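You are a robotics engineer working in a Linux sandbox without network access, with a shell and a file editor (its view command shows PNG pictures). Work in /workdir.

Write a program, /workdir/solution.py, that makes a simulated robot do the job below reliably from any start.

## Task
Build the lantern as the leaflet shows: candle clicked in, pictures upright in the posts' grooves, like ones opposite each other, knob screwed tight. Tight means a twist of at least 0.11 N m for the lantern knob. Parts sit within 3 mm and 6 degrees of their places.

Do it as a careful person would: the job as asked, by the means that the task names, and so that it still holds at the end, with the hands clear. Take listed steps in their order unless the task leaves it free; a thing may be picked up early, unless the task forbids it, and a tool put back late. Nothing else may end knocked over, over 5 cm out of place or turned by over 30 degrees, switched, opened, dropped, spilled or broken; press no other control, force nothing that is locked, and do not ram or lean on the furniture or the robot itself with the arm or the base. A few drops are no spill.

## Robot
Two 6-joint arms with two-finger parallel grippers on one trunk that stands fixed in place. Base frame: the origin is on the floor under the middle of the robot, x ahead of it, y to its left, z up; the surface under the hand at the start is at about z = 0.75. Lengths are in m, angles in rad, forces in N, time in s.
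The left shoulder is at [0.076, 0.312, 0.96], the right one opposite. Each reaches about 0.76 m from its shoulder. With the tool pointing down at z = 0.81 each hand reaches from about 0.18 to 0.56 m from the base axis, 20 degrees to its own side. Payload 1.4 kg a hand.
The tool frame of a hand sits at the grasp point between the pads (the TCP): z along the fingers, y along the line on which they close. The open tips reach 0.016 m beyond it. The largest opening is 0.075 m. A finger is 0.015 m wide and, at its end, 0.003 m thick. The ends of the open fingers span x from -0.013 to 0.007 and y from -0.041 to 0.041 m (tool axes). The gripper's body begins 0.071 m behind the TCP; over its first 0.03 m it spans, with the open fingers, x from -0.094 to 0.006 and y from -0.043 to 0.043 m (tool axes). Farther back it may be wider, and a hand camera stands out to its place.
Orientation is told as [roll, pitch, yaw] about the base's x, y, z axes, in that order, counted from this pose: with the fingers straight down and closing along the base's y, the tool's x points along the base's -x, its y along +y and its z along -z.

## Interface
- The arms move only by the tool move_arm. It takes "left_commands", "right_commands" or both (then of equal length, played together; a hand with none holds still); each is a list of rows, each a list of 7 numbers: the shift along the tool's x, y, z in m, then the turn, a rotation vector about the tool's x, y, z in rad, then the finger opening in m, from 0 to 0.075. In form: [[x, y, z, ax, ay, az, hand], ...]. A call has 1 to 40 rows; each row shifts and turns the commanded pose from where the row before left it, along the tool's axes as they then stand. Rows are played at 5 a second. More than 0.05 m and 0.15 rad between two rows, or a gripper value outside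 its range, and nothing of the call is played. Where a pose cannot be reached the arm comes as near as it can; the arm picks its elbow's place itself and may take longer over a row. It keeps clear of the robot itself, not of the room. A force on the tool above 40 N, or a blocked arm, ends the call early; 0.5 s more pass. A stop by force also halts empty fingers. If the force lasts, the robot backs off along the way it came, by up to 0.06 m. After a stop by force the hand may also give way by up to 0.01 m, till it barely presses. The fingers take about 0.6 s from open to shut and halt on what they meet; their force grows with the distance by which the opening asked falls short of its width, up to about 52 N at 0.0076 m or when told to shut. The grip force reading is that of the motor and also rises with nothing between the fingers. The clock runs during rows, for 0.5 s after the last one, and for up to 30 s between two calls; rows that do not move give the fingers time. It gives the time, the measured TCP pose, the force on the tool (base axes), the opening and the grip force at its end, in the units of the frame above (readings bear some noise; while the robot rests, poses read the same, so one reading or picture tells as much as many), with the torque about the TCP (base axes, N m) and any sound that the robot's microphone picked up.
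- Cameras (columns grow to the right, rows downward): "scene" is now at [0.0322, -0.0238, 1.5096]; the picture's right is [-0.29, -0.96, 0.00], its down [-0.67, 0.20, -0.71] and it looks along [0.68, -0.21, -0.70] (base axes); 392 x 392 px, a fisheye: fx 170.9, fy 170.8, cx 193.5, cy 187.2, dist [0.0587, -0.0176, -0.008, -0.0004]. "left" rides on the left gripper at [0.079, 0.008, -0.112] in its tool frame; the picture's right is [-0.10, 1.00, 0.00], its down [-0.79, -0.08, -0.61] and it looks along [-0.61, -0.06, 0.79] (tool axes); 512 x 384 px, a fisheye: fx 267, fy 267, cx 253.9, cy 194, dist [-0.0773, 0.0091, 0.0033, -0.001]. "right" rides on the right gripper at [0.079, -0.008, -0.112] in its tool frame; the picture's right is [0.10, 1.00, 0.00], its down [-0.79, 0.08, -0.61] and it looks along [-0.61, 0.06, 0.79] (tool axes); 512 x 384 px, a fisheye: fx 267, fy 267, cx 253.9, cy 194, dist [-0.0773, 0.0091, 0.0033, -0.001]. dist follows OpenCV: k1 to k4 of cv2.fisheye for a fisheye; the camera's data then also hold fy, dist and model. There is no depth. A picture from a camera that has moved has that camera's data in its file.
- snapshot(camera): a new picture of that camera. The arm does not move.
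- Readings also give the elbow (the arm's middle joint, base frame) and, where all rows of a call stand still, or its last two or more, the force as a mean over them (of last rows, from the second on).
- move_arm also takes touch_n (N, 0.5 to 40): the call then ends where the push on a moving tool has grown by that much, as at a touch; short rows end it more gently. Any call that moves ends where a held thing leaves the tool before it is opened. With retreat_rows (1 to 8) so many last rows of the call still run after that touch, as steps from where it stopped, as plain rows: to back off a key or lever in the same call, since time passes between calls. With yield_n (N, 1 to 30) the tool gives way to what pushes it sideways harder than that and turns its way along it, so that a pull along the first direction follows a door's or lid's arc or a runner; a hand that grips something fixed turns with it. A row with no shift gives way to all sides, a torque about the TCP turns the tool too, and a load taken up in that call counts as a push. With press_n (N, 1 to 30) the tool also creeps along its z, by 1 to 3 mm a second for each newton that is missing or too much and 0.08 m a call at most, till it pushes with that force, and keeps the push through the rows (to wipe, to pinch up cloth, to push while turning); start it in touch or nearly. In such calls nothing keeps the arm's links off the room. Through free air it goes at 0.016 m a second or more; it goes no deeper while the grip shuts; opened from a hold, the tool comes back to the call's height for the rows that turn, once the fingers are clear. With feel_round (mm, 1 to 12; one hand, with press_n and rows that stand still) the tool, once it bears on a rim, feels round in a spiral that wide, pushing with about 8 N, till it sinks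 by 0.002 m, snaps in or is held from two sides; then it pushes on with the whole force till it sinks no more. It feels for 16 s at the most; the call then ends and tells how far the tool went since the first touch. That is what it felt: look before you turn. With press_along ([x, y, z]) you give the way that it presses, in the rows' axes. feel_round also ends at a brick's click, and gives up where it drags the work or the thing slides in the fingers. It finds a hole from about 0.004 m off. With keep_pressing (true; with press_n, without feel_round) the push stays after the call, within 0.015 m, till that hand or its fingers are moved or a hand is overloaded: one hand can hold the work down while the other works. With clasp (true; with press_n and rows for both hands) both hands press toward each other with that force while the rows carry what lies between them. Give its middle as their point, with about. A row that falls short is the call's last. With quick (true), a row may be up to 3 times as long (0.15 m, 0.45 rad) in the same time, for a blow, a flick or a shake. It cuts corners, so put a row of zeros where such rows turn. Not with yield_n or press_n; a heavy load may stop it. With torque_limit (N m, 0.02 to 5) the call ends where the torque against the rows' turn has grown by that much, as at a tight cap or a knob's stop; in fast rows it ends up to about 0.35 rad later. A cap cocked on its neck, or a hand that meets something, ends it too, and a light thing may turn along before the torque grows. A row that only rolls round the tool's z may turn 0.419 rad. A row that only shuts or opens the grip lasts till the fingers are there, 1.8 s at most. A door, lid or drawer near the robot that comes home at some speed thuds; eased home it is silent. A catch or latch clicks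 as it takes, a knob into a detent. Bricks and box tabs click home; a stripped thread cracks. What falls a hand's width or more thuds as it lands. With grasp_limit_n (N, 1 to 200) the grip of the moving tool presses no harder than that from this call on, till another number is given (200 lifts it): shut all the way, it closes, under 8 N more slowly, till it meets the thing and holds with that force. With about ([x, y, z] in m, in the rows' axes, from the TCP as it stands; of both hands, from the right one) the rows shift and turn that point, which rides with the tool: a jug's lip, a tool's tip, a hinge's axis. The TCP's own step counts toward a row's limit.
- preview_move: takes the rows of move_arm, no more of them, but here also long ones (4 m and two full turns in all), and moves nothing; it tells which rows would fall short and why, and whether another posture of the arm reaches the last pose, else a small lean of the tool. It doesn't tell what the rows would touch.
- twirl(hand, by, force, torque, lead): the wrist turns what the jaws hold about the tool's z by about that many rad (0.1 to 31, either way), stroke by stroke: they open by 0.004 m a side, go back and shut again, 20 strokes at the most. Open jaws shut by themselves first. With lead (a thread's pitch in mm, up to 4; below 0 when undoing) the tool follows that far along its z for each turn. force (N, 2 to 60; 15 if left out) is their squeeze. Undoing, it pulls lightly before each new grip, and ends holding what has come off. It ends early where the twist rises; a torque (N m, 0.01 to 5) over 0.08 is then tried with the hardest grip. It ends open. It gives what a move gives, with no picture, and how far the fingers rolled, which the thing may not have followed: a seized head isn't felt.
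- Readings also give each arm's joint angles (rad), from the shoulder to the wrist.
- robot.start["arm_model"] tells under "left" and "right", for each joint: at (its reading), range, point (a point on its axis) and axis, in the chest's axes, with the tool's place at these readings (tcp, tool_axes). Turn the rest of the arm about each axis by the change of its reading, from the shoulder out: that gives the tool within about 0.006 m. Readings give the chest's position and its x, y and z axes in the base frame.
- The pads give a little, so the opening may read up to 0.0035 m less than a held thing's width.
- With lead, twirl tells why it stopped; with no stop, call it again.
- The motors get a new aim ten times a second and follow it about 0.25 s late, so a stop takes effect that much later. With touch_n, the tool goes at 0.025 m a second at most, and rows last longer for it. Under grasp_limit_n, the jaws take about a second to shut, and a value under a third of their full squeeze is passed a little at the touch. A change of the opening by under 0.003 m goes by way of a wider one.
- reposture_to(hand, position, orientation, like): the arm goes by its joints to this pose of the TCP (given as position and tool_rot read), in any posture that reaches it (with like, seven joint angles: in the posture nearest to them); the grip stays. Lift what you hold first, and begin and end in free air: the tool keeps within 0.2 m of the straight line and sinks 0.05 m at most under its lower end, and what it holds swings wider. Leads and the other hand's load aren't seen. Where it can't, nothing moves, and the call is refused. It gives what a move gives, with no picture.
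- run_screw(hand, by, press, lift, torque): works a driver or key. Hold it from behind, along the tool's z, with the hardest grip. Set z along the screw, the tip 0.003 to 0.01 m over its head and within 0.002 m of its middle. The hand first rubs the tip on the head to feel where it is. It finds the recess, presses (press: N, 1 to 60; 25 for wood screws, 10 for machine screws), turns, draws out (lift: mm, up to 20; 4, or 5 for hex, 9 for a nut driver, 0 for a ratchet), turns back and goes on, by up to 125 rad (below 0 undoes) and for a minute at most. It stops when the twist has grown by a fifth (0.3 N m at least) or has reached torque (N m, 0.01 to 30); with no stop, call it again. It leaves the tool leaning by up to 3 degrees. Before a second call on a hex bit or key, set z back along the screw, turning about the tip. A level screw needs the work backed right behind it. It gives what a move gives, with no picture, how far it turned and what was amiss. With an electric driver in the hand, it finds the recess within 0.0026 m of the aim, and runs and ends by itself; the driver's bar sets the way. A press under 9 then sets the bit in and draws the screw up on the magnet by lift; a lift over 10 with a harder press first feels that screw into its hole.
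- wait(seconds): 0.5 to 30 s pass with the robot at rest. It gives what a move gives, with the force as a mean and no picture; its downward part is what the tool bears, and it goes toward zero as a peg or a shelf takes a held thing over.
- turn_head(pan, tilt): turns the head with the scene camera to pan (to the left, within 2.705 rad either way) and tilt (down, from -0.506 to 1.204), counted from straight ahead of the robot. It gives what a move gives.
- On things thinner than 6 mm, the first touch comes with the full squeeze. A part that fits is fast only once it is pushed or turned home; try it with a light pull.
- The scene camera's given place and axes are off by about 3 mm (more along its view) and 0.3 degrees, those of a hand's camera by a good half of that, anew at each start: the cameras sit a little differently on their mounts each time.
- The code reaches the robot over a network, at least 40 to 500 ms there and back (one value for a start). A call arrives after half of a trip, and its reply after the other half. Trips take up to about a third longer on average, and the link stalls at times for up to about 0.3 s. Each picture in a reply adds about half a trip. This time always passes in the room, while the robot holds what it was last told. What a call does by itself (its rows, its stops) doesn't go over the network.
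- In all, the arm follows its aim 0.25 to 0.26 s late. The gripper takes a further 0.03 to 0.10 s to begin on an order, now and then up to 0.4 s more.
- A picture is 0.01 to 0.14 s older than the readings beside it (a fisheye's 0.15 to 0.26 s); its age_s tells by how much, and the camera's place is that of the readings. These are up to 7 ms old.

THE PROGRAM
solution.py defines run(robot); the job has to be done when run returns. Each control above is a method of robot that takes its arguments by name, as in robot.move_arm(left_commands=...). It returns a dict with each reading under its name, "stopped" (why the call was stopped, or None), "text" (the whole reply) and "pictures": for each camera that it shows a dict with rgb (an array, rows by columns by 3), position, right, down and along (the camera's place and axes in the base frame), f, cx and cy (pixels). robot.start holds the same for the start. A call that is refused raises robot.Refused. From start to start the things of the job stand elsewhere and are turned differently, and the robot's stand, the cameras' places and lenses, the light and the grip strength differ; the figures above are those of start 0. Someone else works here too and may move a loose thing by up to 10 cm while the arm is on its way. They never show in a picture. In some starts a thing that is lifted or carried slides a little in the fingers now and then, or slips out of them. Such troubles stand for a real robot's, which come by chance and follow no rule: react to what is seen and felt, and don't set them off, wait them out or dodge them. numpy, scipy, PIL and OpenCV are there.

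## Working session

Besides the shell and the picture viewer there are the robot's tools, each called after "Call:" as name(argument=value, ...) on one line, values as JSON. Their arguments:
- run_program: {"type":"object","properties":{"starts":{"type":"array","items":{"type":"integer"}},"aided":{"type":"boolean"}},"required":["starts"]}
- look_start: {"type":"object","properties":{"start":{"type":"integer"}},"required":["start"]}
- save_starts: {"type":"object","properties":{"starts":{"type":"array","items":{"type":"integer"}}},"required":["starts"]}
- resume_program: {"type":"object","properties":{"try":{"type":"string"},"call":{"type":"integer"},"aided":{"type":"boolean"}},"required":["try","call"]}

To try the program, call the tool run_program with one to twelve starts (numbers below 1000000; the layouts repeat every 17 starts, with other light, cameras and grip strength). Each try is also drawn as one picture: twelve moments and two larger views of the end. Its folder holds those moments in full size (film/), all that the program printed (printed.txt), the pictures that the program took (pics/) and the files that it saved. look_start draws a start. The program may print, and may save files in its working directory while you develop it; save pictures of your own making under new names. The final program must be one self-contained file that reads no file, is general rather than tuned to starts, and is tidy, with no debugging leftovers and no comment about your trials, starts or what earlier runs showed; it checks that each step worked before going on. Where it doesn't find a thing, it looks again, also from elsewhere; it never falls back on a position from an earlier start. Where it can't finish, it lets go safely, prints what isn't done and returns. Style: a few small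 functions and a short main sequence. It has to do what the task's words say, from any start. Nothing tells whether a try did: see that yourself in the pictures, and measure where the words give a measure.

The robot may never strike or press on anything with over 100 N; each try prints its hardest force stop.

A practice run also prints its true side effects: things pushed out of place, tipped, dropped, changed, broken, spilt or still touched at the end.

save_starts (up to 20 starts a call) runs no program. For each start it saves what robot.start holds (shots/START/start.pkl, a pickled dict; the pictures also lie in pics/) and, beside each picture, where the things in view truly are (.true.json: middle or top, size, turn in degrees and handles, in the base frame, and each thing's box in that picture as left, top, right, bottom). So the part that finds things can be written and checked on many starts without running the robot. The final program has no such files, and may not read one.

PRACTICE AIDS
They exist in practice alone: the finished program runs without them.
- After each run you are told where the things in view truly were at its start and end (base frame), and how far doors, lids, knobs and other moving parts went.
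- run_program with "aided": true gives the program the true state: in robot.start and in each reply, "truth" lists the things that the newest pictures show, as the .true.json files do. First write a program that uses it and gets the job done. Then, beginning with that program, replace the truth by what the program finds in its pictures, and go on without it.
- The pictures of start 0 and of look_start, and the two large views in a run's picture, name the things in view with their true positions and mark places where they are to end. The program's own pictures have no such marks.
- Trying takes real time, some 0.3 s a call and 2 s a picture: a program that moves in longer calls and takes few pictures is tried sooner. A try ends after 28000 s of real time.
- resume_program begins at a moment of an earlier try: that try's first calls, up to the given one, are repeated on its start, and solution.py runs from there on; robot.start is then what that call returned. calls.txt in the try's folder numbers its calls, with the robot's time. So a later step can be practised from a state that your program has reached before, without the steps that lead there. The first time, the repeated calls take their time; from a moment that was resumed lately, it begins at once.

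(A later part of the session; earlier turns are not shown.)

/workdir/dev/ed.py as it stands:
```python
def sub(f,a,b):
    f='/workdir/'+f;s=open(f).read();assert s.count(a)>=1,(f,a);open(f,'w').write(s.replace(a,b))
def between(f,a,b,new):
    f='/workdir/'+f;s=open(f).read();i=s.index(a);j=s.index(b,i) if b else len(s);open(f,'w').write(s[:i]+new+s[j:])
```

Call:
run_program(starts=[0,1,2,3,4,6,7,8])

```text
start 0: the program ran to its end; ended at 138 s after 43 calls; force stops 0; side effects: none; picture: runs/021_start0/film.png
truly, at the start (base frame, m): lantern base middle [0.566, -0.003, 0.765], turned 171.0 degrees; lantern post middle [0.445, 0.135, 0.819], turned -90.0 degrees; lantern post middle [0.497, 0.135, 0.819], turned 90.0 degrees; lantern post middle [0.549, 0.135, 0.819], turned 0.0 degrees; lantern post middle [0.601, 0.135, 0.819], turned -180.0 degrees; blossom panel middle [0.443, 0.26, 0.806], turned -90.0 degrees; fish panel middle [0.495, 0.26, 0.806], turned -90.0 degrees; blossom panel middle [0.599, 0.26, 0.806], turned -90.0 degrees; fish panel middle [0.547, 0.26, 0.806], turned -90.0 degrees; top frame middle [0.439, -0.24, 0.798], turned -3.0 degrees; large roof middle [0.611, -0.202, 0.772], turned -94.0 degrees; small roof middle [0.57, -0.335, 0.769], turned -93.0 degrees; plastic candle middle [0.365, 0.174, 0.776], turned -104.0 degrees; lantern knob middle [0.476, -0.388, 0.773], turned 86.0 degrees; lantern parts tray middle [0.533, -0.257, 0.755], turned -94.0 degrees; lantern parts rack middle [0.545, 0.22, 0.76], turned -90.0 degrees
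truly, at the end (base frame, m): lantern base middle [0.566, -0.003, 0.765], turned 171.0 degrees; lantern post middle [0.444, 0.115, 0.819], turned -95.0 degrees; lantern post middle [0.495, 0.11, 0.819], turned 84.0 degrees; lantern post middle [0.548, 0.105, 0.819], turned -5.0 degrees; lantern post middle [0.599, 0.101, 0.819], turned 175.0 degrees; blossom panel middle [0.458, 0.239, 0.806], turned -95.0 degrees; fish panel middle [0.504, 0.236, 0.806], turned -95.0 degrees; blossom panel middle [0.608, 0.226, 0.806], turned -95.0 degrees; fish panel middle [0.53, 0.162, 0.771], turned -45.0 degrees; top frame middle [0.439, -0.24, 0.798], turned -3.0 degrees; large roof middle [0.611, -0.202, 0.772], turned -94.0 degrees; small roof middle [0.57, -0.335, 0.769], turned -93.0 degrees; plastic candle middle [0.365, 0.174, 0.776], turned -104.0 degrees; lantern knob middle [0.476, -0.388, 0.773], turned 86.0 degrees; red plug middle [0.43, -0.518, 0.756], turned 90.0 degrees; yellow plug middle [0.472, -0.533, 0.756], turned 90.0 degrees
~~^^
  File "solution.py", line 886, in survey
    self.locate(self.rack)
    ~~~~~~~~~~~^^^^^^^^^^^
  File "solution.py", line 1238, in g
    r=f(s,*a,**k)
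  File "solution.py", line 831, in locate
    raise Failed(f'the {part.name} is not to be seen')
<run_path>.Failed: the rack is not to be seen

[43] end, real 185 cpu 30

start 1: the program ran to its end; ended at 86 s after 34 calls; force stops 0; side effects: nl base is still touched; picture: runs/021_start1/film.png
truly, at the start (base frame, m): lantern base middle [0.355, -0.03, 0.765], turned 79.0 degrees; lantern post middle [0.308, 0.148, 0.819], turned -91.0 degrees; lantern post middle [0.36, 0.147, 0.819], turned 89.0 degrees; lantern post middle [0.412, 0.146, 0.819], turned -1.0 degrees; lantern post middle [0.464, 0.145, 0.819], turned 179.0 degrees; blossom panel middle [0.308, 0.273, 0.806], turned -91.0 degrees; fish panel middle [0.36, 0.272, 0.806], turned -91.0 degrees; blossom panel middle [0.464, 0.27, 0.806], turned -91.0 degrees; fish panel middle [0.412, 0.271, 0.806], turned -91.0 degrees; top frame middle [0.318, -0.254, 0.798], turned -167.0 degrees; large roof middle [0.474, -0.22, 0.772], turned -90.0 degrees; small roof middle [0.474, -0.37, 0.769], turned -90.0 degrees; plastic candle middle [0.231, 0.179, 0.776], turned -180.0 degrees; lantern knob middle [0.262, -0.362, 0.773], turned -116.0 degrees; lantern parts rack middle [0.409, 0.231, 0.76], turned -91.0 degrees; lantern parts tray middle [0.4, -0.28, 0.755], turned -90.0 degrees
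truly, at the end (base frame, m): lantern base middle [0.319, 0.037, 0.769], turned 74.0 degrees; lantern post middle [0.308, 0.148, 0.819], turned -91.0 degrees; lantern post middle [0.36, 0.147, 0.819], turned 89.0 degrees; lantern post middle [0.412, 0.146, 0.819], turned -1.0 degrees; lantern post middle [0.464, 0.145, 0.819], turned 179.0 degrees; blossom panel middle [0.308, 0.273, 0.806], turned -91.0 degrees; fish panel middle [0.36, 0.272, 0.806], turned -91.0 degrees; blossom panel middle [0.464, 0.27, 0.806], turned -91.0 degrees; fish panel middle [0.412, 0.271, 0.806], turned -91.0 degrees; top frame middle [0.318, -0.254, 0.798], turned -167.0 degrees; large roof middle [0.474, -0.22, 0.772], turned -90.0 degrees; small roof middle [0.474, -0.37, 0.769], turned -90.0 degrees; plastic candle middle [0.231, 0.179, 0.776], turned -180.0 degrees; lantern parts rack middle [0.409, 0.231, 0.76], turned -91.0 degrees; lantern parts tray middle [0.4, -0.28, 0.755], turned -90.0 degrees; lantern leaflet middle [0.714, -0.009, 0.883], turned -99.0 degrees
[31] the base does not show in the fingers
[34] the base does not show in the fingers
y", line 1164, in place_base
    self.attempt(self.base, Seat(None, best), self.set_down)
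    ~~~~~~~~~~~~^^^^^^^^^^^^^^^^^^^^^^^^^^^^^^^^^^^^^^^^^^^^
  File "solution.py", line 1135, in attempt
    raise Failed(f'the {part.name} is not in its place')
<run_path>.Failed: the base is not in its place

[34] end, real 121 cpu 20

start 2: the program ran to its end; ended at 214 s after 80 calls; force stops 0; side effects: none; picture: runs/021_start2/film.png
truly, at the start (base frame, m): lantern base middle [0.346, -0.16, 0.765], turned 27.0 degrees; lantern post middle [0.34, 0.003, 0.819], turned -93.0 degrees; lantern post middle [0.392, 0.0, 0.819], turned 87.0 degrees; lantern post middle [0.444, -0.003, 0.819], turned -3.0 degrees; lantern post middle [0.496, -0.006, 0.819], turned 177.0 degrees; blossom panel middle [0.346, 0.128, 0.806], turned -93.0 degrees; fish panel middle [0.398, 0.125, 0.806], turned -93.0 degrees; blossom panel middle [0.502, 0.119, 0.806], turned -93.0 degrees; fish panel middle [0.45, 0.122, 0.806], turned -93.0 degrees; top frame middle [0.369, -0.399, 0.798], turned -80.0 degrees; large roof middle [0.524, -0.37, 0.772], turned -90.0 degrees; small roof middle [0.524, -0.52, 0.769], turned -90.0 degrees; plastic candle middle [0.515, -0.116, 0.776], turned 95.0 degrees; lantern knob middle [0.268, -0.343, 0.769], turned -109.0 degrees; lantern parts tray middle [0.45, -0.43, 0.755], turned -90.0 degrees; lantern parts rack middle [0.445, 0.082, 0.76], turned -93.0 degrees
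truly, at the end (base frame, m): lantern base middle [0.312, -0.105, 0.765], turned -10.0 degrees; lantern post middle [0.34, 0.003, 0.819], turned -93.0 degrees; lantern post middle [0.392, 0.0, 0.819], turned 87.0 degrees; lantern post middle [0.444, -0.003, 0.819], turned -3.0 degrees; lantern post middle [0.496, -0.006, 0.819], turned 177.0 degrees; blossom panel middle [0.346, 0.128, 0.806], turned -93.0 degrees; fish panel middle [0.398, 0.125, 0.806], turned -93.0 degrees; blossom panel middle [0.502, 0.119, 0.806], turned -93.0 degrees; fish panel middle [0.45, 0.122, 0.806], turned -93.0 degrees; top frame middle [0.369, -0.399, 0.798], turned -80.0 degrees; large roof middle [0.524, -0.37, 0.772], turned -90.0 degrees; small roof middle [0.524, -0.52, 0.769], turned -90.0 degrees; plastic candle middle [0.515, -0.116, 0.776], turned 95.0 degrees; lantern knob middle [0.268, -0.343, 0.769], turned -109.0 degrees; lantern parts tray middle [0.45, -0.43, 0.755], turned -90.0 degrees; red plug middle [0.33, -0.668, 0.756], turned 90.0 degrees
truly, parts that move: slide switch slides from 0 (shut) to 14 (open) mm: 0 at the start, 0 to 0 on the way, 0 at the end
[47] no grip takes the candle to its place
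~~~~^^^^^^
  File "solution.py", line 1139, in recover
    self.locate(part)
    ~~~~~~~~~~~^^^^^^
  File "solution.py", line 1238, in g
    r=f(s,*a,**k)
  File "solution.py", line 831, in locate
    raise Failed(f'the {part.name} is not to be seen')
<run_path>.Failed: the candle is not to be seen

[80] end, real 249 cpu 30

start 3: the program ran to its end; ended at 1271 s after 679 calls; force stops 0; side effects: nl panel1 is still touched; picture: runs/021_start3/film.png
truly, at the start (base frame, m): lantern base middle [0.404, -0.109, 0.765], turned 64.0 degrees; lantern post middle [0.383, 0.041, 0.819], turned -92.0 degrees; lantern post middle [0.436, 0.039, 0.819], turned 88.0 degrees; lantern post middle [0.487, 0.038, 0.819], turned -2.0 degrees; lantern post middle [0.539, 0.036, 0.819], turned 178.0 degrees; blossom panel middle [0.386, 0.166, 0.806], turned -92.0 degrees; fish panel middle [0.438, 0.164, 0.806], turned -92.0 degrees; blossom panel middle [0.542, 0.161, 0.806], turned -92.0 degrees; fish panel middle [0.49, 0.162, 0.806], turned -92.0 degrees; top frame middle [0.399, -0.306, 0.798], turned -89.0 degrees; large roof middle [0.56, -0.31, 0.772], turned -89.0 degrees; small roof middle [0.564, -0.46, 0.769], turned -89.0 degrees; plastic candle middle [0.493, 0.253, 0.779], turned 76.0 degrees; lantern knob middle [0.38, -0.51, 0.773], turned 59.0 degrees; lantern parts tray middle [0.488, -0.372, 0.755], turned -89.0 degrees; lantern parts rack middle [0.486, 0.123, 0.76], turned -92.0 degrees
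truly, at the end (base frame, m): lantern base middle [0.364, -0.073, 0.765], turned 80.0 degrees; lantern post middle [0.327, -0.02, 0.822], turned -100.0 degrees; lantern post middle [0.401, -0.127, 0.822], turned 78.0 degrees; lantern post middle [0.31, -0.11, 0.822], turned -10.0 degrees; lantern post middle [0.417, -0.036, 0.822], turned 170.0 degrees; blossom panel middle [0.372, -0.028, 0.822], turned -10.0 degrees; fish panel middle [0.325, -0.066, 0.942], turned -98.0 degrees; blossom panel middle [0.355, -0.118, 0.822], turned -10.0 degrees; fish panel middle [0.489, 0.162, 0.806], turned -92.0 degrees; top frame middle [0.399, -0.306, 0.798], turned -89.0 degrees; large roof middle [0.56, -0.31, 0.772], turned -89.0 degrees; small roof middle [0.564, -0.46, 0.769], turned -89.0 degrees; plastic candle middle [0.536, 0.325, 0.767], turned 157.0 degrees; lantern knob middle [0.38, -0.51, 0.773], turned 59.0 degrees; lantern parts rack middle [0.486, 0.123, 0.76], turned -92.0 degrees; lantern parts tray middle [0.488, -0.372, 0.755], turned -89.0 degrees
[57] the left arm was stopped: stopped in row 10 (left hand): the held thing left the tool; the commanded pose is now the measured one
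[507] the fish panel does not go in
[679] the fish panel does not go in
(k + 3) % 4]]), self.insert)
    ~~~~~~~~~~~~^^^^^^^^^^^^^^^^^^^^^^^^^^^^^^^^^^^^^^^^^^^^^^^^^^^^^^^^^^^^^^^^^^^^^^^^^^^^^^^^^^^^^^^^^^^^^^^^^^^
  File "solution.py", line 1135, in attempt
    raise Failed(f'the {part.name} is not in its place')
<run_path>.Failed: the fish panel is not in its place

[679] end, real 1920 cpu 153

start 4: the program ran to its end; ended at 625 s after 323 calls; force stops 0; side effects: nl panel2 is still touched; picture: runs/021_start4/film.png
truly, at the start (base frame, m): lantern base middle [0.448, -0.022, 0.765], turned -85.0 degrees; lantern post middle [0.317, 0.141, 0.819], turned -83.0 degrees; lantern post middle [0.368, 0.147, 0.819], turned 97.0 degrees; lantern post middle [0.42, 0.153, 0.819], turned 7.0 degrees; lantern post middle [0.471, 0.16, 0.819], turned -173.0 degrees; blossom panel middle [0.3, 0.265, 0.806], turned -83.0 degrees; fish panel middle [0.352, 0.271, 0.806], turned -83.0 degrees; blossom panel middle [0.455, 0.283, 0.806], turned -83.0 degrees; fish panel middle [0.403, 0.277, 0.806], turned -83.0 degrees; top frame middle [0.318, -0.198, 0.798], turned -91.0 degrees; large roof middle [0.479, -0.209, 0.772], turned -91.0 degrees; small roof middle [0.424, -0.361, 0.769], turned 79.0 degrees; plastic candle middle [0.334, -0.061, 0.776], turned 29.0 degrees; lantern knob middle [0.227, -0.063, 0.769], turned 10.0 degrees; lantern parts tray middle [0.404, -0.268, 0.755], turned -91.0 degrees; lantern parts rack middle [0.406, 0.237, 0.76], turned -83.0 degrees
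truly, at the end (base frame, m): lantern base middle [0.435, 0.042, 0.765], turned -81.0 degrees; lantern post middle [0.488, 0.004, 0.822], turned -170.0 degrees; lantern post middle [0.393, -0.011, 0.823], turned 9.0 degrees; lantern post middle [0.382, 0.08, 0.822], turned -80.0 degrees; lantern post middle [0.473, 0.095, 0.822], turned -171.0 degrees; blossom panel middle [0.428, 0.087, 0.822], turned 10.0 degrees; fish panel middle [0.352, 0.271, 0.806], turned -83.0 degrees; blossom panel middle [0.44, -0.004, 0.845], turned 9.0 degrees; fish panel middle [0.403, 0.277, 0.806], turned -83.0 degrees; top frame middle [0.318, -0.198, 0.798], turned -91.0 degrees; large roof middle [0.479, -0.209, 0.772], turned -91.0 degrees; small roof middle [0.424, -0.361, 0.769], turned 79.0 degrees; plastic candle middle [0.435, 0.042, 0.798], turned 24.0 degrees; lantern parts rack middle [0.406, 0.237, 0.76], turned -83.0 degrees; lantern leaflet middle [0.715, -0.032, 0.883], turned -84.0 degrees; lantern parts tray middle [0.404, -0.268, 0.755], turned -91.0 degrees
[312] the blossom panel does not sit in its place
[323] the blossom panel does not show in the fingers
+ 3) % 4]]), self.insert)
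    ~~~~~~~~~~~~^^^^^^^^^^^^^^^^^^^^^^^^^^^^^^^^^^^^^^^^^^^^^^^^^^^^^^^^^^^^^^^^^^^^^^^^^^^^^^^^^^^^^^^^^^^^^^^^^^^
  File "solution.py", line 1135, in attempt
    raise Failed(f'the {part.name} is not in its place')
<run_path>.Failed: the blossom panel is not in its place

[323] end, real 889 cpu 105

start 6: the program ran to its end; ended at 152 s after 50 calls; force stops 0; side effects: none; picture: runs/021_start6/film.png
truly, at the start (base frame, m): lantern base middle [0.6, -0.096, 0.765], turned -167.0 degrees; lantern post middle [0.402, 0.054, 0.819], turned -93.0 degrees; lantern post middle [0.454, 0.052, 0.819], turned 87.0 degrees; lantern post middle [0.505, 0.049, 0.819], turned -3.0 degrees; lantern post middle [0.557, 0.047, 0.819], turned 177.0 degrees; blossom panel middle [0.406, 0.179, 0.806], turned -93.0 degrees; fish panel middle [0.458, 0.177, 0.806], turned -93.0 degrees; blossom panel middle [0.562, 0.172, 0.806], turned -93.0 degrees; fish panel middle [0.51, 0.174, 0.806], turned -93.0 degrees; top frame middle [0.409, -0.303, 0.798], turned -89.0 degrees; large roof middle [0.57, -0.308, 0.772], turned -89.0 degrees; small roof middle [0.573, -0.458, 0.769], turned -89.0 degrees; plastic candle middle [0.405, -0.154, 0.776], turned -17.0 degrees; lantern knob middle [0.386, -0.455, 0.773], turned 26.0 degrees; lantern parts tray middle [0.497, -0.369, 0.755], turned -89.0 degrees; lantern parts rack middle [0.506, 0.134, 0.76], turned -93.0 degrees
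truly, at the end (base frame, m): lantern base middle [0.6, -0.096, 0.765], turned -167.0 degrees; lantern post middle [0.402, 0.054, 0.819], turned -93.0 degrees; lantern post middle [0.454, 0.052, 0.819], turned 87.0 degrees; lantern post middle [0.505, 0.049, 0.819], turned -3.0 degrees; lantern post middle [0.557, 0.047, 0.819], turned 177.0 degrees; blossom panel middle [0.406, 0.179, 0.806], turned -93.0 degrees; fish panel middle [0.458, 0.177, 0.806], turned -93.0 degrees; blossom panel middle [0.562, 0.172, 0.806], turned -93.0 degrees; fish panel middle [0.51, 0.174, 0.806], turned -93.0 degrees; top frame middle [0.402, -0.332, 0.798], turned -87.0 degrees; large roof middle [0.57, -0.308, 0.772], turned -89.0 degrees; small roof middle [0.573, -0.458, 0.769], turned -89.0 degrees; plastic candle middle [0.405, -0.154, 0.776], turned -17.0 degrees; lantern knob middle [0.386, -0.455, 0.773], turned 26.0 degrees; red plug middle [0.38, -0.618, 0.756], turned 90.0 degrees; blue plug middle [0.464, -0.603, 0.756], turned 90.0 degrees
truly, parts that move: slide switch slides from 0 (shut) to 14 (open) mm: 0 at the start, 0 to 0 on the way, 0 at the end
~~~~~~~^^
  File "solution.py", line 890, in survey
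    self.locate(part)
    ~~~~~~~~~~~^^^^^^
  File "solution.py", line 1238, in g
    r=f(s,*a,**k)
  File "solution.py", line 831, in locate
    raise Failed(f'the {part.name} is not to be seen')
<run_path>.Failed: the top frame is not to be seen

[50] end, real 176 cpu 25

start 7: the program ran to its end; ended at 353 s after 161 calls; force stops 0; side effects: none; picture: runs/021_start7/film.png
truly, at the start (base frame, m): lantern base middle [0.337, -0.053, 0.765], turned -95.0 degrees; lantern post middle [0.345, 0.085, 0.819], turned -90.0 degrees; lantern post middle [0.397, 0.085, 0.819], turned 90.0 degrees; lantern post middle [0.449, 0.085, 0.819], turned 0.0 degrees; lantern post middle [0.501, 0.085, 0.819], turned -180.0 degrees; blossom panel middle [0.343, 0.21, 0.806], turned -90.0 degrees; fish panel middle [0.395, 0.21, 0.806], turned -90.0 degrees; blossom panel middle [0.499, 0.21, 0.806], turned -90.0 degrees; fish panel middle [0.447, 0.21, 0.806], turned -90.0 degrees; top frame middle [0.363, -0.262, 0.798], turned -90.0 degrees; large roof middle [0.515, -0.09, 0.768], turned -164.0 degrees; small roof middle [0.524, -0.42, 0.769], turned -90.0 degrees; plastic candle middle [0.288, 0.067, 0.779], turned -101.0 degrees; lantern parts rack middle [0.445, 0.17, 0.76], turned -90.0 degrees; lantern parts tray middle [0.45, -0.33, 0.755], turned -90.0 degrees
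truly, at the end (base frame, m): lantern base middle [0.305, -0.047, 0.765], turned -88.0 degrees; lantern post middle [0.345, 0.085, 0.819], turned -90.0 degrees; lantern post middle [0.397, 0.085, 0.819], turned 90.0 degrees; lantern post middle [0.353, -0.091, 0.822], turned 92.0 degrees; lantern post middle [0.501, 0.085, 0.819], turned -180.0 degrees; blossom panel middle [0.343, 0.21, 0.806], turned -90.0 degrees; fish panel middle [0.395, 0.21, 0.806], turned -90.0 degrees; blossom panel middle [0.499, 0.21, 0.806], turned -90.0 degrees; fish panel middle [0.447, 0.21, 0.806], turned -90.0 degrees; top frame middle [0.363, -0.262, 0.798], turned -90.0 degrees; large roof middle [0.515, -0.09, 0.768], turned -164.0 degrees; small roof middle [0.524, -0.42, 0.769], turned -90.0 degrees; plastic candle middle [0.305, -0.047, 0.798], turned -26.0 degrees; lantern knob middle [0.724, -0.375, 0.769], turned 138.0 degrees; lantern parts tray middle [0.45, -0.33, 0.755], turned -90.0 degrees; lantern parts rack middle [0.445, 0.17, 0.76], turned -90.0 degrees
[157] the post does not sit in its place
[161] the post is not where it was
elf.attempt(self.posts[k], Seat(self.base, POST_PLACES[k]), self.insert)
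    ~~~~~~~~~~~~^^^^^^^^^^^^^^^^^^^^^^^^^^^^^^^^^^^^^^^^^^^^^^^^^^^^^^^^^^^^^
  File "solution.py", line 1135, in attempt
    raise Failed(f'the {part.name} is not in its place')
<run_path>.Failed: the post is not in its place

[161] end, real 470 cpu 53

start 8: the program ran to its end; ended at 1382 s after 775 calls; force stops 0; side effects: nl knob is still touched; picture: runs/021_start8/film.png
truly, at the start (base frame, m): lantern base middle [0.445, -0.001, 0.765], turned -85.0 degrees; lantern post middle [0.435, 0.144, 0.819], turned -93.0 degrees; lantern post middle [0.487, 0.142, 0.819], turned 87.0 degrees; lantern post middle [0.539, 0.139, 0.819], turned -3.0 degrees; lantern post middle [0.59, 0.137, 0.819], turned 177.0 degrees; blossom panel middle [0.439, 0.269, 0.806], turned -93.0 degrees; fish panel middle [0.491, 0.267, 0.806], turned -93.0 degrees; blossom panel middle [0.595, 0.262, 0.806], turned -93.0 degrees; fish panel middle [0.543, 0.264, 0.806], turned -93.0 degrees; top frame middle [0.441, -0.185, 0.798], turned -92.0 degrees; large roof middle [0.602, -0.197, 0.772], turned -92.0 degrees; small roof middle [0.598, -0.347, 0.769], turned -92.0 degrees; plastic candle middle [0.597, 0.05, 0.776], turned 145.0 degrees; lantern knob middle [0.477, -0.37, 0.773], turned -148.0 degrees; lantern parts tray middle [0.526, -0.255, 0.755], turned -92.0 degrees
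truly, at the end (base frame, m): lantern base middle [0.446, 0.0, 0.765], turned -85.0 degrees; lantern post middle [0.488, 0.05, 0.822], turned -84.0 degrees; lantern post middle [0.404, -0.051, 0.822], turned 6.0 degrees; lantern post middle [0.396, 0.041, 0.822], turned -85.0 degrees; fish panel middle [0.492, 0.004, 0.822], turned -85.0 degrees; blossom panel middle [0.454, 0.039, 0.806], turned 14.0 degrees; fish panel middle [0.4, -0.005, 0.822], turned -85.0 degrees; top frame middle [0.446, 0.0, 0.917], turned -85.0 degrees; large roof middle [0.446, 0.0, 0.903], turned -85.0 degrees; small roof middle [0.446, 0.0, 0.936], turned -85.0 degrees; lantern knob middle [0.208, -0.191, 0.794], turned -99.0 degrees; lantern parts tray middle [0.526, -0.255, 0.755], turned -92.0 degrees; red plug middle [0.43, -0.518, 0.756], turned 90.0 degrees; lantern parts rack middle [0.537, 0.226, 0.76], turned -91.0 degrees; yellow plug middle [0.472, -0.533, 0.756], turned 90.0 degrees; blue plug middle [0.514, -0.503, 0.756], turned 90.0 degrees
[116] the post does not show in the fingers
[773] the right arm was stopped: out of reach
[775] the right arm does not reach far enough
w_knob
    self.attempt(self.knob, Seat(self.frame, at(z=0.077)), self.insert)
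    ~~~~~~~~~~~~^^^^^^^^^^^^^^^^^^^^^^^^^^^^^^^^^^^^^^^^^^^^^^^^^^^^^^^
  File "solution.py", line 1135, in attempt
    raise Failed(f'the {part.name} is not in its place')
<run_path>.Failed: the knob is not in its place

[775] end, real 2144 cpu 167
```

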